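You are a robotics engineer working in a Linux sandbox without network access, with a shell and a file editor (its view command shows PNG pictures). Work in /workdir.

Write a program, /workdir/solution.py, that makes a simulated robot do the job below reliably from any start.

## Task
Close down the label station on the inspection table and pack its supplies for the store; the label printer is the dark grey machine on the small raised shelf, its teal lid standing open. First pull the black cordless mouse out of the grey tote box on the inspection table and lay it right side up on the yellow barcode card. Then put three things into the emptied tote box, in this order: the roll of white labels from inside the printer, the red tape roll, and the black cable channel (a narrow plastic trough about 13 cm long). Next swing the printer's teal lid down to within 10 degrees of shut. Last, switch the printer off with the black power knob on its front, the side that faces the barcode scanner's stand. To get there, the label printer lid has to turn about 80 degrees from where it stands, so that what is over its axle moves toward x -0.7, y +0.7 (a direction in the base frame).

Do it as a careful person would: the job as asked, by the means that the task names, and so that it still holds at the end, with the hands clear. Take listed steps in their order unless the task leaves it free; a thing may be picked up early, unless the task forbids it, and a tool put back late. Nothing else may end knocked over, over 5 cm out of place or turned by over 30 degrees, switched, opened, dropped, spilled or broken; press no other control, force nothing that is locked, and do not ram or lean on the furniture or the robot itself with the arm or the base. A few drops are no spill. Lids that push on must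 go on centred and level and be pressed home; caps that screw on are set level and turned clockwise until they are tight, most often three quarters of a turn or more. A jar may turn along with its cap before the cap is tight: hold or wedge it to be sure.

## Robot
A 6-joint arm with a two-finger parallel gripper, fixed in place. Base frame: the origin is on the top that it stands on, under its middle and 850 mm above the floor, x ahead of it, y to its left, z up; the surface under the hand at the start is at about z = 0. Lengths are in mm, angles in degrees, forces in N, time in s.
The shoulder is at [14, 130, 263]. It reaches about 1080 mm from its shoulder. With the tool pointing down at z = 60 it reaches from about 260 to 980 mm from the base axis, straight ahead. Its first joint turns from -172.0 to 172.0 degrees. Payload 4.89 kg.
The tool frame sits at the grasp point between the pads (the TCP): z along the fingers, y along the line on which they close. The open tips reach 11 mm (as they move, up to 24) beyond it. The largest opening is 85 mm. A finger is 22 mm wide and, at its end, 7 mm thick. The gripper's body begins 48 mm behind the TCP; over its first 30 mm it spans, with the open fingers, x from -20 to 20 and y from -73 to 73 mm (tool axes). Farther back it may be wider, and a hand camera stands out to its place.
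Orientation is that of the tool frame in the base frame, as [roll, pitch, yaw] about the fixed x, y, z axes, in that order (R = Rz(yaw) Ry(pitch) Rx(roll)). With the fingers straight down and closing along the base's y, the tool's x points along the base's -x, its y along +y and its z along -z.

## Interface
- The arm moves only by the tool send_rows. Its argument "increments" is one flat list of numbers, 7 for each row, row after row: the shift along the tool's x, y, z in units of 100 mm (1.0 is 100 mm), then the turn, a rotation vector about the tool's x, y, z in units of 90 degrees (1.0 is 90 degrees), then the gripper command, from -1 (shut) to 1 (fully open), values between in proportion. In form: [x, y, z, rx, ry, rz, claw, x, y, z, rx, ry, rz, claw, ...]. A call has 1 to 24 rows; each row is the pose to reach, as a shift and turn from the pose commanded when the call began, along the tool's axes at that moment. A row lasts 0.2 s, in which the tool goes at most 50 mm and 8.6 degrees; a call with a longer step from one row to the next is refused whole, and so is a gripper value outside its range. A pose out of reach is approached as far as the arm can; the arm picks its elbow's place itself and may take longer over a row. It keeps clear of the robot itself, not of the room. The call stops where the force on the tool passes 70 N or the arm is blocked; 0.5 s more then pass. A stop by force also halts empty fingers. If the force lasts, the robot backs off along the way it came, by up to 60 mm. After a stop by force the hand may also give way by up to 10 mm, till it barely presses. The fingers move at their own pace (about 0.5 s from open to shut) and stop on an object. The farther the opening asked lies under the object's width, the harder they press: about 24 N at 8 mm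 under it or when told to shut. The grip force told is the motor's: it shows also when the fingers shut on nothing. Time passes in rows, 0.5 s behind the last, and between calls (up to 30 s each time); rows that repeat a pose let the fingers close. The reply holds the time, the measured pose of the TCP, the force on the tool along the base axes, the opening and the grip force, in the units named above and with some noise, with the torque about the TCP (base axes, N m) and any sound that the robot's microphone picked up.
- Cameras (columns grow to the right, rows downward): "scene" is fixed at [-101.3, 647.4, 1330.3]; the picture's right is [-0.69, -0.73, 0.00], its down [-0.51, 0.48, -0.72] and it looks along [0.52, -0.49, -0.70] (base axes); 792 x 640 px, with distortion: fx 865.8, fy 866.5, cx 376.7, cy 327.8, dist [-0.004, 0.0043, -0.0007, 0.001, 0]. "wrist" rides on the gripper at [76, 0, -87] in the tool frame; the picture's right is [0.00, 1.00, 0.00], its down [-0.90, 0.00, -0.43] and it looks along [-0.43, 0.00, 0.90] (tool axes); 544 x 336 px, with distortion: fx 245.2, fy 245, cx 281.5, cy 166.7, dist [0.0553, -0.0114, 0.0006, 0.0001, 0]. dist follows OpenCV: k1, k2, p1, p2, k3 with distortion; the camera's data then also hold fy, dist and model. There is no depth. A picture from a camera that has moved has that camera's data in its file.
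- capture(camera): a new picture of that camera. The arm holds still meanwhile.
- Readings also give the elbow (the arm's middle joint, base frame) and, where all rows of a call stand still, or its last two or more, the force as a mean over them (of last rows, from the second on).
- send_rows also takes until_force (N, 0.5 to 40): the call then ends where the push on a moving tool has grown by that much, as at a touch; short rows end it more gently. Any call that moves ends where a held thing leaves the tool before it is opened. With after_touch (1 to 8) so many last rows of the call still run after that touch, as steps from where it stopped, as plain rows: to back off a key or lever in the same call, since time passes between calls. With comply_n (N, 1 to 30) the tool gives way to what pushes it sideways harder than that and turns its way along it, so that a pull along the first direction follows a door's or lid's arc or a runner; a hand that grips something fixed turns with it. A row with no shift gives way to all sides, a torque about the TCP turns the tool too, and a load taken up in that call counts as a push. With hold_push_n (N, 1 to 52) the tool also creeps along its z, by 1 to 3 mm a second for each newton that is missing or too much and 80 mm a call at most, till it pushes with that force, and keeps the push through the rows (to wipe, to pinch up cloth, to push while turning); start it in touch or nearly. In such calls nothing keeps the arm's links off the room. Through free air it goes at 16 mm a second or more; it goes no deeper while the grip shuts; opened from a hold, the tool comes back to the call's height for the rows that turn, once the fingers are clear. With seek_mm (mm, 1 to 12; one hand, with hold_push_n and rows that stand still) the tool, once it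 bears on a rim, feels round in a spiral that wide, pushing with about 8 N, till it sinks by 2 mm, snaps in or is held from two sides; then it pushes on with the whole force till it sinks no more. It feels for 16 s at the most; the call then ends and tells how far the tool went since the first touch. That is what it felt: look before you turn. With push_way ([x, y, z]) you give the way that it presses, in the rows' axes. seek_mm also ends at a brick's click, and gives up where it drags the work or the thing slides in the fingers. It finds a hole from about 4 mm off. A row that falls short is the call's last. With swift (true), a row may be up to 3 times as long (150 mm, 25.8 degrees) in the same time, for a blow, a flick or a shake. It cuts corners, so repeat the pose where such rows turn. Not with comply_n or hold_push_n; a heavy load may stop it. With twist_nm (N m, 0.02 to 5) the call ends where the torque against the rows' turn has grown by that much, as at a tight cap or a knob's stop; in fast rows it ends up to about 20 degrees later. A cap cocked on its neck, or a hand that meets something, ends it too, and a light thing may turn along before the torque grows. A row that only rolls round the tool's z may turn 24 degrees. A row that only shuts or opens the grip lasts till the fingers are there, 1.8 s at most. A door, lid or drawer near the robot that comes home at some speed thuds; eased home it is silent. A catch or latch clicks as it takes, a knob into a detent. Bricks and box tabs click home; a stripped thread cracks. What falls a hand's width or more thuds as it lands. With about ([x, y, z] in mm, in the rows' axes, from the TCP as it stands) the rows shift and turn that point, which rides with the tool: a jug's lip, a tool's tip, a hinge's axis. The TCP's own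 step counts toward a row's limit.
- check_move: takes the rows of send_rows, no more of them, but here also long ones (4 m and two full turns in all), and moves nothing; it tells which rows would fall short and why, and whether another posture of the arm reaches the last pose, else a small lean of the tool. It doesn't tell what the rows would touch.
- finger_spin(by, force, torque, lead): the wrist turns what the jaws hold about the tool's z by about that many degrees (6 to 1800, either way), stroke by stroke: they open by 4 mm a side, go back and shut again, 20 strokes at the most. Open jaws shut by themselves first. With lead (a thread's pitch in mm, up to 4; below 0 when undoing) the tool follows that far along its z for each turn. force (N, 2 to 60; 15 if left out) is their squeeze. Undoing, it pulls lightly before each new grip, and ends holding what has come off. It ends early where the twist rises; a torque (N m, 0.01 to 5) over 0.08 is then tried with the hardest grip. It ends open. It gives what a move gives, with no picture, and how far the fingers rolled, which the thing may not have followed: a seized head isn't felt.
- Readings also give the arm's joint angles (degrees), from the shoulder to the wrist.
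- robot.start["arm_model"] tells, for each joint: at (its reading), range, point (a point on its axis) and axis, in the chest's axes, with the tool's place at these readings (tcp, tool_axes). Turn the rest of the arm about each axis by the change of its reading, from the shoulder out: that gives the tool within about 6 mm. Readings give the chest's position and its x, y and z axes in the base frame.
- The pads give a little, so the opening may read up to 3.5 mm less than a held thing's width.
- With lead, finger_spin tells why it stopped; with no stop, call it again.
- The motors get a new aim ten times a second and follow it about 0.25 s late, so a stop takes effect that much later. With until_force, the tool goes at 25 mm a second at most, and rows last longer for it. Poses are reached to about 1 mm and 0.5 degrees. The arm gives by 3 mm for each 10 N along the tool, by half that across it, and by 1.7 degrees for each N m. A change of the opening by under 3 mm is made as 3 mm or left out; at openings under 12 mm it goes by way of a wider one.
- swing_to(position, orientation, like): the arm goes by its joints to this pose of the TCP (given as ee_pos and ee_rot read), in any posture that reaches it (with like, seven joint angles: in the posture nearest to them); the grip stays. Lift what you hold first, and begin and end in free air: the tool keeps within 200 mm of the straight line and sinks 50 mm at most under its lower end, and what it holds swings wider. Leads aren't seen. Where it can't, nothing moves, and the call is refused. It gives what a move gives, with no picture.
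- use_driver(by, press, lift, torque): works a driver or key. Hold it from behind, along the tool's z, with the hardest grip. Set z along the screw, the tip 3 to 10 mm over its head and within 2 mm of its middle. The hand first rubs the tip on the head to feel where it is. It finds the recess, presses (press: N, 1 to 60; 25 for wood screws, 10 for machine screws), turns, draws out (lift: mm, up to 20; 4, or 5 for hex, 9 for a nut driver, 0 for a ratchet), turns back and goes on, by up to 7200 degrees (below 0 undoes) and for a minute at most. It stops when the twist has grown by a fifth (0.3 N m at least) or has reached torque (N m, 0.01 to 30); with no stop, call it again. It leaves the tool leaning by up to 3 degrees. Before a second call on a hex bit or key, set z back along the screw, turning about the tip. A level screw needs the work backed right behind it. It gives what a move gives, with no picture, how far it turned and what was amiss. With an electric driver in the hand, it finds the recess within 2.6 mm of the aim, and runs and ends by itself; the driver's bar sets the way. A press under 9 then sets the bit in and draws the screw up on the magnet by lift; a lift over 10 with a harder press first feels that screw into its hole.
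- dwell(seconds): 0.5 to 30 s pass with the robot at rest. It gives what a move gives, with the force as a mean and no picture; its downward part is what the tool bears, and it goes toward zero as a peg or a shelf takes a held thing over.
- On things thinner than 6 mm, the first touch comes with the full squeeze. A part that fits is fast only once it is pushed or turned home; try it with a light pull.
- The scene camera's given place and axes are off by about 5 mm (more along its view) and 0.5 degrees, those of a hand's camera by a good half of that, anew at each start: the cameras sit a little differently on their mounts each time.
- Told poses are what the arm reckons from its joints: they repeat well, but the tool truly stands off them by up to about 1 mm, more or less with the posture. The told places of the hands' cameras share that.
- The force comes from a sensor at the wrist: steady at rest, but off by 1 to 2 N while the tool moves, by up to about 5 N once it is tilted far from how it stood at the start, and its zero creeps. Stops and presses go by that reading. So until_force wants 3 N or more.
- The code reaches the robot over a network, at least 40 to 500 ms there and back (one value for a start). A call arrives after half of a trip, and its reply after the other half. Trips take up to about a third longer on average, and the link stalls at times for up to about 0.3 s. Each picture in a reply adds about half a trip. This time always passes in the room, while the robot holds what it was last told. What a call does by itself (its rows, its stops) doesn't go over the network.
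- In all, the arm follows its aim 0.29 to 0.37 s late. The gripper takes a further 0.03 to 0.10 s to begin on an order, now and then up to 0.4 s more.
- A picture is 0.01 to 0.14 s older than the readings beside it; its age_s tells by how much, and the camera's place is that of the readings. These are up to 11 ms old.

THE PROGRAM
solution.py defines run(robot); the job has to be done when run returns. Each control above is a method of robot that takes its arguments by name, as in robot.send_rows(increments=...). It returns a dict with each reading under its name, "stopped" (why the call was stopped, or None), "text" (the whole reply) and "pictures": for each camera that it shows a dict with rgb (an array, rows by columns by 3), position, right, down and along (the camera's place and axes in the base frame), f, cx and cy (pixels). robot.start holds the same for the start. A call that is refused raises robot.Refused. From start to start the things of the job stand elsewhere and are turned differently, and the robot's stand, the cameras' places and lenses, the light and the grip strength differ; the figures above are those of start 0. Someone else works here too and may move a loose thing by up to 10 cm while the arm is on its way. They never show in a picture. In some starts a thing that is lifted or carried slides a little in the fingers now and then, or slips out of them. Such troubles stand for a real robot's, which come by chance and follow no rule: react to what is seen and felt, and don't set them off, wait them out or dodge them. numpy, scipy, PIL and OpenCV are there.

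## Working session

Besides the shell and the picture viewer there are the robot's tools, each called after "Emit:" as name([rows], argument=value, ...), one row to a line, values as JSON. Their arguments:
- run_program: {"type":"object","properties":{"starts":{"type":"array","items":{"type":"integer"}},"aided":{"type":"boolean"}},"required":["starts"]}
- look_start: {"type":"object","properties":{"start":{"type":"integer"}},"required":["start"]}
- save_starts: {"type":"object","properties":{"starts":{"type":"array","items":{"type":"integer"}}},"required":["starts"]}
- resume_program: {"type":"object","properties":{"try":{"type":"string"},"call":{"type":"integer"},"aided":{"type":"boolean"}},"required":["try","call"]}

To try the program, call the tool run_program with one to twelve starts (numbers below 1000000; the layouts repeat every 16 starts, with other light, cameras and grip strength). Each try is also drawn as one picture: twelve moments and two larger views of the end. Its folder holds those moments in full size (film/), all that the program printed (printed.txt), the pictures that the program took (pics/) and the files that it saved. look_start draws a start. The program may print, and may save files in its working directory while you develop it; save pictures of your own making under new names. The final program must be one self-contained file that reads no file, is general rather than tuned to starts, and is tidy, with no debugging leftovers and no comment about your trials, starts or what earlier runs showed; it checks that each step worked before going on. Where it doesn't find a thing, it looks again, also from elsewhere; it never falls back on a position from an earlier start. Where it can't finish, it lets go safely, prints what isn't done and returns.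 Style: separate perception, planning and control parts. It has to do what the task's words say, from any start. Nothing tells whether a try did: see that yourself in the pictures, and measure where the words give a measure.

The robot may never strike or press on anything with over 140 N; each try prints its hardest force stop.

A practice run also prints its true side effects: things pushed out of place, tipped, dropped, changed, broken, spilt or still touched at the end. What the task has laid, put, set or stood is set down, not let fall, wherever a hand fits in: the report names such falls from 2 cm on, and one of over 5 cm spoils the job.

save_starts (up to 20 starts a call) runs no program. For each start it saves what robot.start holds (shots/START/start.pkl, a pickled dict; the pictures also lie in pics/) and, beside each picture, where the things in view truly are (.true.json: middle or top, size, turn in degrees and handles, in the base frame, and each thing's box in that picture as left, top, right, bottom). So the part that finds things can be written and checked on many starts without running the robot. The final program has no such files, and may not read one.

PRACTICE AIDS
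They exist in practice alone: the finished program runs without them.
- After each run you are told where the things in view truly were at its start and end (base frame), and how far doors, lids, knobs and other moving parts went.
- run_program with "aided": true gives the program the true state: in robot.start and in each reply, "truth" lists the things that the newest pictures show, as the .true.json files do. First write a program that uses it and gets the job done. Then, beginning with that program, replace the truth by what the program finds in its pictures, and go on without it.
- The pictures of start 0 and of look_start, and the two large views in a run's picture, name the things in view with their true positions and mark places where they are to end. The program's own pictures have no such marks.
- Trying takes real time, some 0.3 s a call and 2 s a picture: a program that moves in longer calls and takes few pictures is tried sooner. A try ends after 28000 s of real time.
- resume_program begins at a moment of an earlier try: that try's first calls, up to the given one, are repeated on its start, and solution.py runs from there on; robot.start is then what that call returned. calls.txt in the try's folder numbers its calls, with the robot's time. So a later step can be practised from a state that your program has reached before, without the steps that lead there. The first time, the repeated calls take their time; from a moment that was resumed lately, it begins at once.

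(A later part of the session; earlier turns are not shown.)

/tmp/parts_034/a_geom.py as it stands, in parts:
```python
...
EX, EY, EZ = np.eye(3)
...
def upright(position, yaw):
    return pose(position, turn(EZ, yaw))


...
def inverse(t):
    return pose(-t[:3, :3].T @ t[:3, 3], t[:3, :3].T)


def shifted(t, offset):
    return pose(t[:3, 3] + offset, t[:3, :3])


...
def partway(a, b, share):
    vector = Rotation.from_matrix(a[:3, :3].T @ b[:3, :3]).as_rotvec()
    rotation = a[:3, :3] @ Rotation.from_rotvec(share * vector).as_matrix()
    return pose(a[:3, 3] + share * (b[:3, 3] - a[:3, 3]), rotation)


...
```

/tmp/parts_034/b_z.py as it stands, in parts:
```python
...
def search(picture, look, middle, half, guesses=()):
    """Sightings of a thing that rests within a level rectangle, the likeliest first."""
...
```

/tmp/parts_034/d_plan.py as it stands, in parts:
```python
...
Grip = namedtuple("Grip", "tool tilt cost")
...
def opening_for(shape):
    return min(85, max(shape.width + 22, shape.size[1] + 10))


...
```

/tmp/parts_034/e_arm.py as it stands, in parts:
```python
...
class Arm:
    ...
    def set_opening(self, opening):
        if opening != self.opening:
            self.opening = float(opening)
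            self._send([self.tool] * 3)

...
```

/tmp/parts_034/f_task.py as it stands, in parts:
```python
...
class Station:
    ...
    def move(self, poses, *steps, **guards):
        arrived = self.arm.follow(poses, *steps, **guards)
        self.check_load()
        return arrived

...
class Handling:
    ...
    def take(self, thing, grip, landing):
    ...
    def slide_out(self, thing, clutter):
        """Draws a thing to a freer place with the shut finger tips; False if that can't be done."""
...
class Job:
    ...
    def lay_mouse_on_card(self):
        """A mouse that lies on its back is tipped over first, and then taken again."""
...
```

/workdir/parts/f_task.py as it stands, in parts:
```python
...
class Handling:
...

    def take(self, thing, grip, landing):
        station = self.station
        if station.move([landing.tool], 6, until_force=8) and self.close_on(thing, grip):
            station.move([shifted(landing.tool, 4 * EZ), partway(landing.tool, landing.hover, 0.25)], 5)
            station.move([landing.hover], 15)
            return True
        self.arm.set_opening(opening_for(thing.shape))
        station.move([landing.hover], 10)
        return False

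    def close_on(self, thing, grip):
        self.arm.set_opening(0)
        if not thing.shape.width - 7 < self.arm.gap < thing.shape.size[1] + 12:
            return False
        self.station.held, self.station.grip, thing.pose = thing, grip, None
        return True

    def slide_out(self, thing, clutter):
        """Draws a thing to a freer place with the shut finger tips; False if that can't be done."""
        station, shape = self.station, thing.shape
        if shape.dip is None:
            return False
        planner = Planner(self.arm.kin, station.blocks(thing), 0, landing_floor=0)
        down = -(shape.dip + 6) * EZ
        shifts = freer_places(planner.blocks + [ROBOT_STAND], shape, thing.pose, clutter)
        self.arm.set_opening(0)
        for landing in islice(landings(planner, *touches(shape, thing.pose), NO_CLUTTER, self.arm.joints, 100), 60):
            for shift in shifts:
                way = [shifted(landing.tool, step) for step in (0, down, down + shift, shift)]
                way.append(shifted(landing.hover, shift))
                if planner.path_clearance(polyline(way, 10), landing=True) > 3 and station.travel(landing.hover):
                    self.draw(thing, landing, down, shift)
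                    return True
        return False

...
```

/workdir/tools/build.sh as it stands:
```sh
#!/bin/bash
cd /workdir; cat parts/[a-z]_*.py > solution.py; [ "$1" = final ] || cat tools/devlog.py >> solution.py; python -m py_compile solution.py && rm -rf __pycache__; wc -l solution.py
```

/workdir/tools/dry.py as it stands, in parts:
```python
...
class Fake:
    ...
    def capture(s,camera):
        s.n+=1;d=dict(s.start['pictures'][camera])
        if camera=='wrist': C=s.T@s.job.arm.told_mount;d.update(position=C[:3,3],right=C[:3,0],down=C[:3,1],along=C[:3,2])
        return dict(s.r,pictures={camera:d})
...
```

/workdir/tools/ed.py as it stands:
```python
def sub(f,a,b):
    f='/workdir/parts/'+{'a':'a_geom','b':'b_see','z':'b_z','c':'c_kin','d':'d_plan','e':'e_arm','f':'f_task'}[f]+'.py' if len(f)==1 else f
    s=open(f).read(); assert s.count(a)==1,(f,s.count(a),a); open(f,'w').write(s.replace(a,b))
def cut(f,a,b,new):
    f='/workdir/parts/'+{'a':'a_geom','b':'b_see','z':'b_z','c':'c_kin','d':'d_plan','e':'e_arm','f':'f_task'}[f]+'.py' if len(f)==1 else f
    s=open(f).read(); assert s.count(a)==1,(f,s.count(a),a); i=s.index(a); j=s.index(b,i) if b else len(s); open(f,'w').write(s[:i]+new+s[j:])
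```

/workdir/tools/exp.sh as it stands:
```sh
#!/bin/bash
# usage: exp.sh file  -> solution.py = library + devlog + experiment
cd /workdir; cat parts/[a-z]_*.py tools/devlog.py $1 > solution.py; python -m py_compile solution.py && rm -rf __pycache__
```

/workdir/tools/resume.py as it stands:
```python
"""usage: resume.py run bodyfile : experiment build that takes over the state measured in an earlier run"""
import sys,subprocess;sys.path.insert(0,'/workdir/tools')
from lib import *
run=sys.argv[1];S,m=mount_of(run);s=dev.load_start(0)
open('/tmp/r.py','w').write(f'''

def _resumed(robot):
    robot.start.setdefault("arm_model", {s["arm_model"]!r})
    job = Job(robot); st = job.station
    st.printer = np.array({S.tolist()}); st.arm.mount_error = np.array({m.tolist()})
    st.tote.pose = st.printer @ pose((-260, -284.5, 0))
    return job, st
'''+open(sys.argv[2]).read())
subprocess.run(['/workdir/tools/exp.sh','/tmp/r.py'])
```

```bash
cd /workdir && python - <<'E'
import glob,re
tot=0;slips=0
for f in sorted(glob.glob('runs/0[0-3][0-9]_start*/log.txt')):
    n=int(f[5:8])
    if n not in (24,28,34) and n>19: continue
    held=None;name='?';prev=None
    for l in open(f):
        m=re.search(r'plan_pick (\w+)',l)
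        if m: name=m.group(1)
        if 'find_roll_in_printer' in l: name='roll'
        m=re.match(r'\[(\d+)\] _send t=(\d+) n=(\d+) (\{.*?\})? *\((\S+)\|.*gap=([\d.]+)',l)
        if m:
            g=float(m.group(6));c=int(m.group(1))
            if held is None:
                if prev is not None and m.group(3)=='3' and 22<g<prev-8 and name!='?': held=[(c,g,m.group(5))]
            elif g>held[-1][1]+5:
                gs=[h[1] for h in held];tot+=1;sl=min(gs)<10;slips+=sl
                if sl or gs[0]-min(gs)>1.5: print(f[5:17],name,'SLIP' if sl else 'ok',held[0][0],[round(x) for x in gs],held[-1][2] if sl else '')
                held=None
            else: held.append((c,g,m.group(5)))
            prev=g
print(tot,slips)
E
```

```text
006_start32/ mouse SLIP 22 [60, 0, 0, 0] -265.8,-329.0,227.4
007_start33/ cable ok 89 [50, 50, 50, 50, 50, 50, 50, 50, 50, 26, 26, 26, 26, 26, 26, 26, 26, 26, 26, 26, 26, 26, 26, 26, 26, 26, 26, 26, 26, 26, 26, 26] 
013_start39/ red SLIP 71 [66, 66, 66, 66, 0] -342.3,-294.0,130.6
013_start39/ cable ok 97 [49, 49, 49, 49, 49, 26, 26, 26, 26, 26, 26, 26, 26] 
013_start40/ cable ok 84 [49, 49, 49, 49, 26, 26, 26, 26, 26, 26, 26] 
024_start128 cable ok 79 [50, 50, 50, 50, 50, 26, 26, 26, 26, 26, 26, 26] 
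024_start129 cable SLIP 79 [50, 50, 50, 50, 0] 126.0,-262.3,27.0
024_start130 mouse SLIP 19 [60, 0] -260.1,-282.6,62.9
024_start130 mouse SLIP 31 [60, 0] -233.5,-281.1,63.1
024_start130 mouse SLIP 43 [60, 60, 60, 0] -137.2,-389.3,187.9
024_start131 cable ok 79 [50, 50, 50, 50, 26, 26, 26, 26, 26, 26, 26] 
024_start132 mouse SLIP 19 [60, 52, 0] -261.9,-286.1,114.8
024_start132 mouse SLIP 33 [60, 60, 60, 0] -110.6,-349.2,198.1
024_start132 roll ok 115 [60, 60, 60, 60, 60, 12] 
024_start132 cable ok 164 [50, 50, 50, 49, 26, 26, 26, 26, 26, 26, 26] 
024_start133 mouse ok 19 [60, 60, 23] 
024_start133 cable ok 105 [49, 49, 49, 49, 26, 26, 26, 26, 26, 26, 26] 
024_start134 cable ok 81 [49, 49, 49, 49, 26, 26, 26, 26, 26, 26, 26, 26] 
024_start135 cable ok 84 [50, 50, 50, 50, 26, 26, 26, 26, 26, 26, 26] 
024_start136 cable ok 79 [50, 50, 50, 50, 27, 27, 27, 27, 26, 26, 26, 26, 26] 
024_start137 roll SLIP 41 [60, 60, 0, 0] -200.4,-90.3,479.9
024_start138 cable SLIP 101 [50, 50, 50, 49, 26, 26, 26, 0] -117.5,-299.5,177.1
024_start138 cable SLIP 118 [26, 26, 26, 0] -131.8,-306.2,168.2
024_start139 roll SLIP 40 [62, 62, 62, 62, 10] -167.9,-269.7,439.5
024_start139 cable ok 96 [49, 49, 49, 49, 26, 26, 26, 26, 26, 26, 26, 26] 
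028_start140 red SLIP 90 [67, 56, 0] -15.5,-281.8,118.7
028_start140 cable SLIP 116 [49, 49, 49, 49, 49, 49, 26, 26, 26, 0] -29.0,-286.1,331.6
028_start141 cable ok 91 [49, 49, 49, 49, 27, 26, 26, 26, 26, 26, 26, 26] 
028_start142 cable ok 85 [49, 49, 49, 49, 49, 49, 26, 26, 26, 26, 26, 26, 26] 
028_start143 cable ok 85 [49, 49, 49, 49, 49, 26, 26, 26, 26, 26, 26, 26] 
028_start144 cable ok 82 [50, 50, 50, 50, 50, 26, 26, 26, 26, 26, 26, 26, 26] 
028_start145 cable SLIP 81 [49, 49, 49, 49, 26, 26, 0] 124.7,-259.2,104.4
028_start146 cable ok 78 [50, 50, 50, 50, 50, 26, 26, 26, 26, 26, 26, 26] 
028_start147 cable SLIP 79 [49, 49, 49, 49, 26, 26, 0] 185.6,-249.2,160.0
028_start147 cable SLIP 95 [26, 26, 26, 0] -100.9,-246.1,275.6
028_start148 cable ok 84 [49, 49, 49, 49, 26, 26, 26, 26, 26, 26] 
028_start149 red SLIP 64 [68, 68, 68, 68, 0] -52.4,-241.7,281.7
028_start149 red SLIP 78 [66, 66, 0] 15.7,-221.9,114.0
028_start149 cable SLIP 111 [49, 49, 49, 49, 26, 26, 26, 0] 74.0,-237.5,400.9
028_start150 roll SLIP 41 [60, 60, 60, 60, 60, 60, 4] -175.5,-284.8,177.1
028_start150 cable ok 97 [49, 49, 49, 49, 26, 26, 26, 26, 26, 26, 26] 
028_start151 cable ok 86 [49, 49, 49, 49, 26, 26, 26, 26, 26, 26, 26] 
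034_start152 mouse ok 19 [60, 52, 52, 52, 52, 52, 52] 
034_start152 cable ok 78 [49, 49, 49, 49, 27, 27, 27, 26, 26, 26, 26, 26] 
034_start153 cable ok 79 [50, 50, 50, 49, 26, 26, 26, 26, 26, 26] 
034_start154 mouse SLIP 19 [60, 60, 60, 0] -160.3,-370.1,178.5
034_start154 mouse SLIP 53 [60, 60, 0] -105.7,-625.2,143.3
034_start154 mouse ok 87 [60, 53, 53, 53, 53, 53] 
034_start154 cable ok 147 [49, 49, 49, 49, 49, 49, 26, 26, 26, 26, 26, 26] 
034_start155 cable ok 90 [49, 49, 49, 49, 49, 26, 26, 26, 26, 26, 26, 26] 
034_start156 cable ok 79 [49, 49, 49, 49, 26, 26, 26, 26, 26, 26] 
034_start157 mouse SLIP 19 [60, 60, 60, 0] -187.5,-313.8,174.9
034_start157 roll SLIP 55 [60, 0, 0, 0] -200.0,-90.0,480.2
034_start157 cable ok 108 [50, 50, 50, 50, 27, 27, 27, 27, 27, 27, 26] 
034_start158 cable ok 85 [49, 49, 49, 49, 26, 26, 26, 26, 26, 26] 
034_start159 cable ok 86 [49, 49, 49, 49, 49, 49, 49, 26, 26, 26, 26, 26, 26] 
034_start160 mouse SLIP 19 [60, 60, 60, 0] -206.0,-344.9,173.1
034_start160 cable ok 91 [49, 49, 49, 49, 49, 26, 26, 26, 26, 26, 26, 26] 
034_start161 roll SLIP 42 [62, 29, 0, 0] -199.2,-89.2,479.9
034_start161 cable ok 90 [50, 50, 50, 50, 26, 26, 26, 26, 26] 
034_start162 mouse SLIP 20 [60, 52, 52, 52, 52, 52, 52, 0] -11.8,-528.1,161.5
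034_start162 cable ok 117 [50, 50, 50, 50, 26, 26, 26, 26, 26, 26, 26] 
034_start163 cable ok 88 [49, 48, 49, 49, 48, 26, 26, 26, 26, 26, 26, 26] 
187 28
```

```bash
cd /workdir && python - <<'E'
import glob,re,collections
D=collections.defaultdict(list)
for f in sorted(glob.glob('runs/0[23][0-9]_start*/log.txt')):
    name='?';seq=[]
    for l in open(f):
        m=re.search(r'plan_pick (\w+)',l)
        if m: name=m.group(1)
        m=re.match(r'\[(\d+)\] _send t=(\d+) n=(\d+) (\{.*?\})? *\((\S+)\|.*gap=([\d.]+)',l)
        if m: seq.append((name,int(m.group(3)),m.group(4) or '',float(m.group(6)),int(m.group(1))))
    for a,b,c in zip(seq,seq[1:],seq[2:]):
        if "'until_force': 8" in a[2] and b[1]==3 and not b[2] and b[3]<a[3]-2 and 10<b[3] and c[3]<=b[3]+1 and c[1] in (8,9,10) and not c[2]:
            D[a[0]].append((round(b[3]),round(c[3])))
for k,v in D.items(): print(k,sorted(collections.Counter(v).items()))
E
```

```text
mouse [((60, 0), 2), ((60, 52), 3), ((60, 53), 1), ((60, 60), 133), ((61, 61), 5), ((62, 62), 2), ((64, 64), 1)]
red [((66, 22), 1), ((66, 66), 25), ((67, 56), 1), ((67, 67), 16), ((68, 67), 2), ((68, 68), 54)]
cable [((26, 26), 90), ((27, 26), 3), ((27, 27), 6), ((28, 28), 1), ((32, 32), 1)]
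label [((60, 60), 8), ((62, 62), 4), ((63, 62), 1), ((80, 80), 1)]
```

```bash
cd /workdir && python - <<'E'
import sys;sys.path.insert(0,'tools')
from ed import *
cut('f','''    def take(self, thing, grip, landing):''','''    def slide_out(''','''    def take(self, thing, grip, landing):
        """Grips and lifts a thing; False if the grip missed, or if the thing slid in it and was put back."""
        station, where = self.station, thing.pose
        if station.move([landing.tool], 6, until_force=8) and self.close_on(thing, grip):
            station.move([shifted(landing.tool, 4 * EZ), partway(landing.tool, landing.hover, 0.25)], 5)
            if self.fingers_span(thing.shape):
                station.move([landing.hover], 15)
                return True
            station.move([landing.tool], 2, until_force=5)
            station.held, thing.pose, thing.has_fallen = None, where, True
        self.arm.set_opening(opening_for(thing.shape))
        station.move([landing.hover], 10)
        return False

    def close_on(self, thing, grip):
        self.arm.set_opening(0)
        if not self.fingers_span(thing.shape):
            return False
        self.station.held, self.station.grip, thing.pose = thing, grip, None
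        return True

    def fingers_span(self, shape):
        return shape.width - 5 < self.arm.gap < shape.size[1] + 12

''')
E
tools/build.sh
```

```text
2143 solution.py
```

Emit:
run_program(starts=[152,162])

```text
start 152: the program ran to its end; ended at 659 s after 252 calls; force stops 0; side effects: none; picture: runs/035_start152/film.png
truly, at the start (base frame, mm): cordless mouse middle [445.0, 21.0, 21.0], turned 135.0 degrees; route card middle [347.0, -211.0, 0.0], turned -17.0 degrees; label roll middle [831.0, 39.0, 324.0], turned -135.0 degrees; order 4107 tote box top [445.0, 21.0, 4.0], turned 135.0 degrees; tape roll middle [728.0, -265.0, 10.0], turned 101.0 degrees; cable channel middle [826.0, -170.0, 12.0], turned 179.0 degrees; label printer lid middle [856.0, 13.0, 493.0], turned to 85.0 degrees (shut 0.0, open 85.0); label printer power switch middle [667.0, 104.0, 240.0], turned to 90.0 degrees (shut 0.0, open 90.0); label printer print button middle [656.0, 86.0, 315.0], slid to -0.0 (shut 0.0, open 5.0); barcode scanner middle [546.0, 394.0, 194.0], turned -170.0 degrees
truly, at the end (base frame, mm): cordless mouse middle [352.0, -222.0, 18.0], turned 103.0 degrees; route card middle [347.0, -211.0, 0.0], turned -17.0 degrees; label roll middle [489.0, -22.0, 44.0], turned -135.0 degrees; order 4107 tote box top [446.0, 21.0, 4.0], turned 135.0 degrees; tape roll middle [379.0, 74.0, 14.0], turned 41.0 degrees; cable channel middle [385.0, 72.0, 35.0], turned -165.0 degrees; label printer lid middle [814.0, 56.0, 362.0], turned to -0.0 degrees (shut 0.0, open 85.0); label printer power switch middle [667.0, 104.0, 240.0], turned to 0.0 degrees (shut 0.0, open 90.0); barcode scanner middle [546.0, 394.0, 194.0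], turned -170.0 degrees; tote box middle [446.0, 21.0, 50.0], turned 135.0 degrees; grey holder clamp middle [338.0, -123.0, 41.0], turned to 0.0 degrees (shut 0.0, open 90.0); scanner cord middle [430.0, 427.0, 10.0]; harness connector middle [214.0, -16.0, 11.0], turned 62.0 degrees
truly, parts that move: label printer lid turns from 0 (shut) to 85 (open) degrees: 85 at the start, -0 to 85 on the way, -0 at the end; label printer power switch turns from 0 (shut) to 90 (open) degrees: 90 at the start, -0 to 90 on the way, 0 at the end; label printer print button slides from 0 (shut) to 5 (open) mm: -0 at the start, -0 to -0 on the way, -0 at the end; grey holder clamp turns from 0 (shut) to 90 (open) degrees: 0 at the start, 0 to 0 on the way, 0 at the end; blue holder clamp turns from 0 (shut) to 90 (open) degrees: 0 at the start, 0 to 0 on the way, 0 at the end; scanner trigger slides from 0 (shut) to 5 (open) mm: -0 at the start, -0 to -0 on the way, -0 at the end
slip mouse
The label station is closed down.
[] calls 252 wall 2278 cpu 87

start 162: the program ran to its end; ended at 443 s after 151 calls; force stops 0; side effects: none; picture: runs/035_start162/film.png
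truly, at the start (base frame, mm): cordless mouse middle [330.0, -250.0, 21.0], turned 90.0 degrees; route card middle [94.0, -495.0, 0.0], turned 52.0 degrees; label roll middle [615.0, -510.0, 324.0], turned -180.0 degrees; order 4107 tote box top [330.0, -250.0, 4.0], turned 90.0 degrees; tape roll middle [372.0, -472.0, 10.0], turned -94.0 degrees; cable channel middle [373.0, -653.0, 12.0], turned 93.0 degrees; label printer lid middle [615.0, -546.0, 493.0], turned to 85.0 degrees (shut 0.0, open 85.0); label printer power switch middle [545.0, -348.0, 240.0], turned to 90.0 degrees (shut 0.0, open 90.0)
truly, at the end (base frame, mm): cordless mouse middle [96.0, -495.0, 18.0], turned -68.0 degrees; route card middle [94.0, -495.0, 0.0], turned 52.0 degrees; label roll middle [331.0, -319.0, 44.0], turned -180.0 degrees; order 4107 tote box top [330.0, -250.0, 4.0], turned 90.0 degrees; tape roll middle [340.0, -173.0, 14.0], turned -91.0 degrees; cable channel middle [341.0, -182.0, 35.0], turned 135.0 degrees; label printer lid middle [615.0, -486.0, 362.0], turned to -0.0 degrees (shut 0.0, open 85.0); label printer power switch middle [545.0, -348.0, 240.0], turned to 0.0 degrees (shut 0.0, open 90.0); label printer print button middle [525.0, -353.0, 315.0], slid to -0.0 (shut 0.0, open 5.0); tote box middle [330.0, -250.0, 50.0], turned 90.0 degrees; grey holder clamp middle [152.0, -276.0, 41.0], turned to 0.0 degrees (shut 0.0, open 90.0); barcode scanner middle [664.0, -57.0, 194.0], turned 145.0 degrees; harness connector middle [140.0, -112.0, 11.0], turned 17.0 degrees
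truly, parts that move: label printer lid turns from 0 (shut) to 85 (open) degrees: 85 at the start, -0 to 85 on the way, -0 at the end; label printer power switch turns from 0 (shut) to 90 (open) degrees: 90 at the start, 0 to 90 on the way, 0 at the end; label printer print button slides from 0 (shut) to 5 (open) mm: -0 at the start, -0 to -0 on the way, -0 at the end; grey holder clamp turns from 0 (shut) to 90 (open) degrees: 0 at the start, 0 to 0 on the way, 0 at the end; blue holder clamp turns from 0 (shut) to 90 (open) degrees: 0 at the start, 0 to 0 on the way, 0 at the end; scanner trigger slides from 0 (shut) to 5 (open) mm: -0 at the start, -0 to -0 on the way, -0 at the end
slip cable channel
The label station is closed down.
[] calls 151 wall 1648 cpu 67
```

```bash
cd /workdir && for s in 152 162; do echo == $s; grep "plan_pick\|SLIP\|set_down\|slide_out\|until_force': 5\|n=8  \|n=9  " runs/035_start$s/log.txt | grep -v "gap=8[0-9]\|gap=72\|gap=0.0" | cut -c1-135 | head -70; done
```

```text
== 152
[14] plan_pick mouse tilt 10 cost 2.5 (-261.1,-282.0,27.7|-90,t10) False 0.4s
[16] plan_pick mouse tilt 10 cost 1.6 (-260.8,-282.9,27.7|-90,t10) False 0.3s
[20] _send t=50 n=8  (-260.8,-282.4,61.7|-90,t10) err=0.6 F=[-0.5, 0.3, -0.1] gap=60.0   0.0s
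[21] _send t=52 n=8  (-260.6,-283.3,162.8|-90,t10) err=0.4 F=[0.2, 0.3, -0.3] gap=60.0   0.0s
[23] SLIP mouse at (-153.0,-404.3,187.2|-114,t13)
[46] plan_pick None 0.0s
[52] slide_out mouse True 0.2s
[84] plan_pick mouse tilt 45 cost 23.8 (-207.6,-287.9,77.8|-9,t47) True 0.6s
[89] slide_out mouse True 0.2s
[94] plan_pick mouse tilt 20 cost 14.1 (-260.5,-279.5,32.7|171,t20) False 4.2s
[96] plan_pick mouse tilt 20 cost 13.2 (-260.5,-279.6,32.7|171,t20) False 3.8s
[100] _send t=234 n=8  (-261.8,-279.9,66.1|171,t20) err=1.4 F=[-0.3, 1.5, -1.5] gap=60.0   0.0s
[101] _send t=236 n=8  (-260.2,-280.6,167.4|170,t20) err=1.1 F=[-0.6, 1.5, -1.3] gap=60.0   0.0s
[107] _send t=252 n=23 {'until_force': 5} (-122.5,-558.5,33.3|118,t20) err=32.6 F=[0.5, -0.5, 0.7] gap=60.0 stopped in row 7: the force
[110] set_down True 0.3s
[113] plan_pick mouse tilt -32 cost 14.1 (-122.2,-559.0,29.1|-62,t32) False 5.1s
[116] plan_pick mouse tilt -32 cost 13.2 (-122.8,-558.0,29.1|-62,t32) False 3.1s
[120] _send t=290 n=9  (-114.4,-574.1,57.1|-61,t32) err=0.8 F=[-0.2, 0.0, -2.7] gap=60.0   0.0s
[121] _send t=292 n=8  (-89.5,-620.6,144.0|-62,t32) err=0.7 F=[-0.1, 0.0, -2.1] gap=60.0   0.0s
[122] _send t=295 n=9  (-140.8,-522.0,238.7|-59,t7) err=0.4 F=[-0.1, 0.2, -1.1] gap=60.0   0.0s
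[129] _send t=315 n=22 {'until_force': 5} (-165.7,-544.9,81.7|-134,t86) err=26.4 F=[-3.3, 3.9, 1.5] gap=60.0 stopped in row 10: the for
[132] set_down True 0.4s
[135] plan_pick mouse tilt -20 cost 7.2 (-156.2,-531.9,24.7|-135,t20) False 2.3s
[137] plan_pick mouse tilt -20 cost 6.2 (-155.8,-532.5,24.7|-135,t20) False 1.7s
[141] _send t=348 n=8  (-155.4,-532.0,58.2|-135,t20) err=0.7 F=[0.4, -1.3, -1.6] gap=60.0   0.0s
[142] _send t=350 n=8  (-156.0,-532.1,160.3|-135,t20) err=0.7 F=[-0.1, -0.9, -1.3] gap=60.0   0.0s
[150] _send t=373 n=23 {'until_force': 5} (-150.9,-516.3,29.4|-122,t20) err=31.7 F=[0.7, -0.8, -1.1] gap=60.0 stopped in row 8: the for
[153] set_down True 0.2s
[170] _send t=438 n=22 {'until_force': 5} (-177.0,-285.4,79.8|-0,t0) err=33.3 F=[-0.5, 0.3, -2.2] gap=60.0 stopped in row 7: the force 
[173] set_down True 1.8s
[178] plan_pick red tape roll tilt 10 cost 2.6 (141.4,-285.2,21.5|-90,t10) False 2.3s
[180] plan_pick red tape roll tilt 10 cost 1.4 (141.2,-286.6,21.5|-90,t10) False 2.3s
[184] _send t=475 n=8  (140.7,-286.8,55.5|-90,t10) err=0.7 F=[-0.4, 1.1, -0.3] gap=67.6   0.0s
[185] _send t=477 n=8  (141.2,-285.7,156.0|-90,t10) err=1.0 F=[-0.4, 1.1, -0.9] gap=67.6   0.0s
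[189] _send t=491 n=23 {'until_force': 5} (-342.7,-293.8,26.0|-150,t10) err=28.5 F=[-0.5, 1.3, 0.3] gap=67.6 stopped in row 9: the forc
[192] set_down True 0.4s
[201] plan_pick cable channel tilt 0 cost 12.4 (160.5,-138.5,26.5|44,t8) False 2.5s
[202] plan_pick cable channel tilt 0 cost 12.4 (160.5,-138.5,26.5|44,t8) False 2.4s
[203] _send t=524 n=9  (160.7,-139.1,160.5|44,t8) err=1.2 F=[-0.4, 0.4, -0.7] gap=49.3   0.0s
[204] plan_pick cable channel tilt 0 cost 11.8 (160.8,-138.0,26.5|44,t8) False 2.5s
[208] _send t=539 n=8  (160.0,-138.9,58.6|45,t8) err=2.0 F=[-0.5, 0.6, -1.1] gap=26.7   0.0s
[209] _send t=541 n=8  (160.4,-138.3,162.3|44,t8) err=1.0 F=[-0.9, 0.8, -1.1] gap=26.7   0.0s
[214] _send t=560 n=22 {'until_force': 5} (-327.3,-271.5,51.2|60,t0) err=19.4 F=[-0.5, 0.6, -0.2] gap=26.4 stopped in row 14: the force
[217] set_down True 0.6s
[230] _send t=604 n=8  (-159.1,-29.1,487.9|-68,t63) err=0.9 F=[1.1, -3.1, -1.1] gap=32.5   0.0s
[248] _send t=652 n=9  (-235.3,-38.3,271.3|-138,t64) err=1.0 F=[0.2, -1.8, 1.4] gap=24.9   0.0s
[249] _send t=654 n=9  (-212.5,-40.3,297.0|-161,t52) err=0.5 F=[0.5, -2.2, 0.0] gap=24.9   0.0s
== 162
[14] plan_pick mouse tilt 20 cost 9.8 (-260.1,-276.2,28.7|90,t20) False 1.8s
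[17] plan_pick mouse tilt 20 cost 8.4 (-259.7,-276.1,28.7|90,t20) False 1.4s
[21] _send t=60 n=8  (-259.8,-276.5,61.6|90,t20) err=1.0 F=[1.0, 0.0, -0.8] gap=59.9   0.0s
[22] _send t=62 n=8  (-259.1,-275.3,164.0|90,t20) err=1.0 F=[0.3, 0.3, -0.9] gap=59.9   0.0s
[31] _send t=94 n=22 {'until_force': 5} (-10.9,-528.3,30.0|-68,t20) err=32.3 F=[-0.6, 0.4, 0.8] gap=59.9 stopped in row 7: the force on
[34] set_down True 0.3s
[52] _send t=162 n=22 {'until_force': 5} (-176.7,-283.8,75.1|0,t0) err=28.6 F=[0.1, 0.3, -1.5] gap=59.9 stopped in row 9: the force on 
[55] set_down True 1.9s
[60] plan_pick red tape roll tilt 20 cost 4.3 (-35.9,-244.0,22.6|135,t20) False 1.9s
[63] plan_pick red tape roll tilt 20 cost 2.7 (-35.7,-244.5,22.6|135,t20) False 1.9s
[67] _send t=204 n=8  (-35.4,-243.7,55.8|134,t20) err=1.0 F=[1.1, 0.8, -0.5] gap=66.4   0.0s
[68] _send t=206 n=8  (-36.0,-245.2,157.7|135,t20) err=0.8 F=[1.1, 0.6, -0.4] gap=66.4   0.0s
[72] _send t=219 n=22 {'until_force': 5} (-334.9,-277.8,28.1|135,t20) err=29.6 F=[0.9, 0.6, 0.9] gap=66.1 stopped in row 9: the force o
[75] set_down True 0.4s
[76] _send t=228 n=8  (-238.0,-315.4,314.6|126,t22) err=0.8 F=[0.8, 0.9, 0.0] gap=79.9   0.0s
[90] plan_pick cable channel tilt 0 cost 6.1 (164.2,-239.7,24.8|-177,t0) False 5.8s
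[91] plan_pick cable channel tilt 0 cost 6.1 (164.2,-239.7,24.8|-177,t0) False 5.7s
[93] plan_pick cable channel tilt 0 cost 5.5 (163.8,-240.0,24.8|-177,t0) False 5.6s
[97] _send t=288 n=8  (164.0,-240.4,58.2|-177,t0) err=0.6 F=[0.0, 0.5, -1.0] gap=25.9   0.0s
[99] SLIP cable channel at (163.2,-239.7,133.0|-177,t0)
[101] plan_pick cable channel tilt 0 cost 6.0 (165.7,-238.1,24.8|168,t0) False 4.7s
[102] plan_pick cable channel tilt 0 cost 6.0 (165.7,-238.1,24.8|168,t0) False 4.8s
[104] plan_pick cable channel tilt 0 cost 5.5 (165.4,-238.1,24.8|168,t0) False 5.0s
[108] _send t=328 n=8  (164.9,-238.3,58.5|168,t0) err=0.6 F=[0.1, 0.3, -0.9] gap=25.9   0.0s
[109] _send t=331 n=8  (165.4,-238.2,159.4|168,t0) err=0.4 F=[0.2, 0.3, -1.1] gap=25.9   0.0s
[114] _send t=347 n=22 {'until_force': 5} (-313.5,-259.6,52.3|-135,t0) err=20.5 F=[0.1, 0.4, 0.5] gap=25.9 stopped in row 13: the force
[117] set_down True 0.4s
[147] _send t=436 n=9  (-235.4,-38.5,272.1|-137,t64) err=1.1 F=[-2.2, -0.7, -0.5] gap=24.8   0.0s
[148] _send t=438 n=8  (-215.9,-30.9,294.3|-143,t53) err=0.4 F=[-2.3, -0.2, -0.6] gap=24.8   0.0s
```

```bash
cd /workdir && cat > /tmp/b4.py <<'E'
def _run(robot):
    robot.start["pictures"] = robot.capture(camera="wrist")["pictures"]
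    job, st = _resumed(robot)
    job.arm.opening = 0.0
    mouse = st.mouse
    where = st.printer @ upright((-259.5, -284.3, 4), -90)
    tool = shifted(job.arm.tool, (28.7 - job.arm.tool[2, 3]) * EZ)
    st.held, st.grip = mouse, Grip(inverse(where) @ tool, 20, 0)
    print("gap", job.arm.gap, job.handling.fingers_span(mouse.shape))
    st.move([tool], 2, until_force=5)
    st.held, mouse.pose, mouse.has_fallen = None, where, True
    job.arm.set_opening(opening_for(mouse.shape))
    st.move([shifted(tool, 135 * EZ)], 10)
    st.card.pose = st.printer @ upright((-15, -520.6, 0), -38)
    job.lay_mouse_on_card(); print("mouse laid")
E
python tools/resume.py 034_start162 /tmp/b4.py; grep -n "^2[01] " runs/034_start162/calls.txt
```

```text
20:20 56.7 s send_rows
21:21 59.7 s send_rows
```

Emit:
resume_program(try="034_start162", call=21)

```text
start 162: the program ran to its end; ended at 125 s after 25 calls; force stops 0; side effects: none; picture: runs/036_start162/film.png
truly, at the start (base frame, mm): cordless mouse middle [330.0, -250.0, 21.0], turned 90.0 degrees; route card middle [94.0, -495.0, 0.0], turned 52.0 degrees; label roll middle [615.0, -510.0, 324.0], turned -180.0 degrees; order 4107 tote box top [330.0, -250.0, 4.0], turned 90.0 degrees; tape roll middle [372.0, -472.0, 10.0], turned -94.0 degrees; cable channel middle [373.0, -653.0, 12.0], turned 93.0 degrees; label printer lid middle [615.0, -546.0, 493.0], turned to 85.0 degrees (shut 0.0, open 85.0); label printer power switch middle [545.0, -348.0, 240.0], turned to 90.0 degrees (shut 0.0, open 90.0)
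truly, at the end (base frame, mm): cordless mouse middle [95.0, -495.0, 18.0], turned 112.0 degrees; route card middle [94.0, -495.0, 0.0], turned 52.0 degrees; label roll middle [615.0, -510.0, 324.0], turned -180.0 degrees; order 4107 tote box top [330.0, -250.0, 4.0], turned 90.0 degrees; tape roll middle [372.0, -472.0, 10.0], turned -94.0 degrees; cable channel middle [373.0, -653.0, 12.0], turned 93.0 degrees; label printer lid middle [615.0, -546.0, 493.0], turned to 85.0 degrees (shut 0.0, open 85.0); label printer power switch middle [545.0, -348.0, 240.0], turned to 90.0 degrees (shut 0.0, open 90.0); harness branch middle [29.0, -591.0, 9.0]; grey holder clamp middle [152.0, -276.0, 41.0], turned to 0.0 degrees (shut 0.0, open 90.0); harness breakout middle [-100.0, -420.0, 14.0], turned 125.0 degrees; connector housing middle [30.0, -700.0, 11.0], turned 92.0 degrees; harness connector middle [170.0, -750.0, 17.0], turned -45.0 degrees; tote box middle [330.0, -250.0, 50.0], turned 90.0 degrees; harness clip middle [-100.0, -280.0, 9.0], turned 133.0 degrees; harness branch middle [-185.0, -325.0, 8.0]
truly, parts that move: label printer lid turns from 0 (shut) to 85 (open) degrees: 85 at the start, 85 to 85 on the way, 85 at the end; label printer power switch turns from 0 (shut) to 90 (open) degrees: 90 at the start, 90 to 90 on the way, 90 at the end; label printer print button slides from 0 (shut) to 5 (open) mm: -0 at the start, -0 to -0 on the way, -0 at the end; grey holder clamp turns from 0 (shut) to 90 (open) degrees: 0 at the start, 0 to 0 on the way, 0 at the end; blue holder clamp turns from 0 (shut) to 90 (open) degrees: 0 at the start, 0 to 0 on the way, 0 at the end
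gap 52.0 False
mouse laid
[] calls 24 wall 175 cpu 9
```

```bash
cd /workdir && ls runs | tail -4 && head -14 runs/036_start162/log.txt | cut -c1-170; grep -n "fingers_span" parts/f_task.py; awk 'length>120{print FILENAME": "FNR}' parts/[a-z]_*.py; tools/build.sh final; grep -n "open(\|_log\|truth\|start [0-9]\|trial\|TODO\|debug" solution.py; grep -n "print(" solution.py; tail -16 solution.py
```

```text
034_start163
035_start152
035_start162
036_start162
[1] _send t=62 n=18 {'until_force': 5} (-259.4,-275.7,58.9|90,t20) err=30.2 F=[0.0, 0.0, 0.1] gap=52.0 stopped in row 4: the force on the tool changed by as much as was a
[2] _send t=63 n=3  (-259.4,-275.7,58.9|90,t20) err=0.0 F=[0.0, -0.1, 0.5] gap=82.1   0.0s
[3] _send t=66 n=12  (-260.2,-276.6,163.4|90,t20) err=0.9 F=[0.3, 0.2, -0.2] gap=82.1   0.0s
[3] plan_pick mouse tilt 20 cost 11.2 (-259.5,-275.7,28.7|90,t20) False 2.1s
[4] _send t=70 n=3  (-259.1,-275.7,163.7|90,t21) err=0.4 F=[0.5, 0.1, -0.3] gap=82.1   0.0s
[5] picture wrist eye (-257.5,-236.6,267.8|-0,t5) 0.0s
[5] still_there tote box True q=(0.88, np.float64(0.55), array([1.4, 0.2])) 0.0s
[5] sightings mouse (-258.5,-287.0,4.0|-89,t0)1.00/1.0 (-258.5,-287.0,4.0|91,t0)1.00/1.0 (-259.8,-246.4,4.0|92,t0)0.60/0.8#1 0.7s
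[5] clutter 0 0.0s
[5] plan_pick mouse tilt 20 cost 9.5 (-258.3,-295.6,28.7|-89,t20) False 1.8s
[6] _send t=78 n=24  (-263.3,-295.2,154.7|-134,t11) err=0.1 F=[-0.1, 0.1, -0.1] gap=82.1   0.0s
[7] _send t=81 n=10  (-258.3,-295.6,164.0|-89,t20) err=0.3 F=[-0.3, 0.2, -0.5] gap=82.1   0.0s
[8] picture wrist eye (-257.4,-335.0,268.3|-179,t5) 0.0s
[8] still_there tote box True q=(0.9, np.float64(0.55), array([0.2, 0.1])) 0.0s
384:            if self.fingers_span(thing.shape):
395:        if not self.fingers_span(thing.shape):
400:    def fingers_span(self, shape):
2088 solution.py
2082:        print("The label station is closed down.")
2084:        print(f"Stopped, as {trouble}. Not done: {'; '.join(name for name, _ in steps)}.")
2088:        print(f"The hand could not be withdrawn: {trouble}.")


def run(robot):
    job = Job(robot)
    steps = job.steps()
    try:
        while steps:
            steps[0][1]()
            steps.pop(0)
        print("The label station is closed down.")
    except (Failure, robot.Refused) as trouble:
        print(f"Stopped, as {trouble}. Not done: {'; '.join(name for name, _ in steps)}.")
    try:
        job.withdraw()
    except (Failure, Slipped, robot.Refused) as trouble:
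        print(f"The hand could not be withdrawn: {trouble}.")
```

```bash
cd /workdir && python tools/dry.py 5 2>&1 | tail -3 | cut -c1-200
```

```text
5 mouse t10 l0 c2>(-0,-0,180)c19 | roll>(84,0,180)c19 | red t t10 l0 c2>(-84,10,30)c14 | cable t0 l0 c5>(0,10,-60)c5 [30, 14, 6, 12, 6, 10, 13, 33] 132 322 26s
```

```bash
cd /workdir && rm -rf /tmp/parts_037 && cp -r parts /tmp/parts_037 && tools/build.sh final && cp solution.py /tmp/solution_037.py && md5sum solution.py
```

```text
2088 solution.py
58c6f803ab87b858be55a3ba73e896d8  solution.py
```

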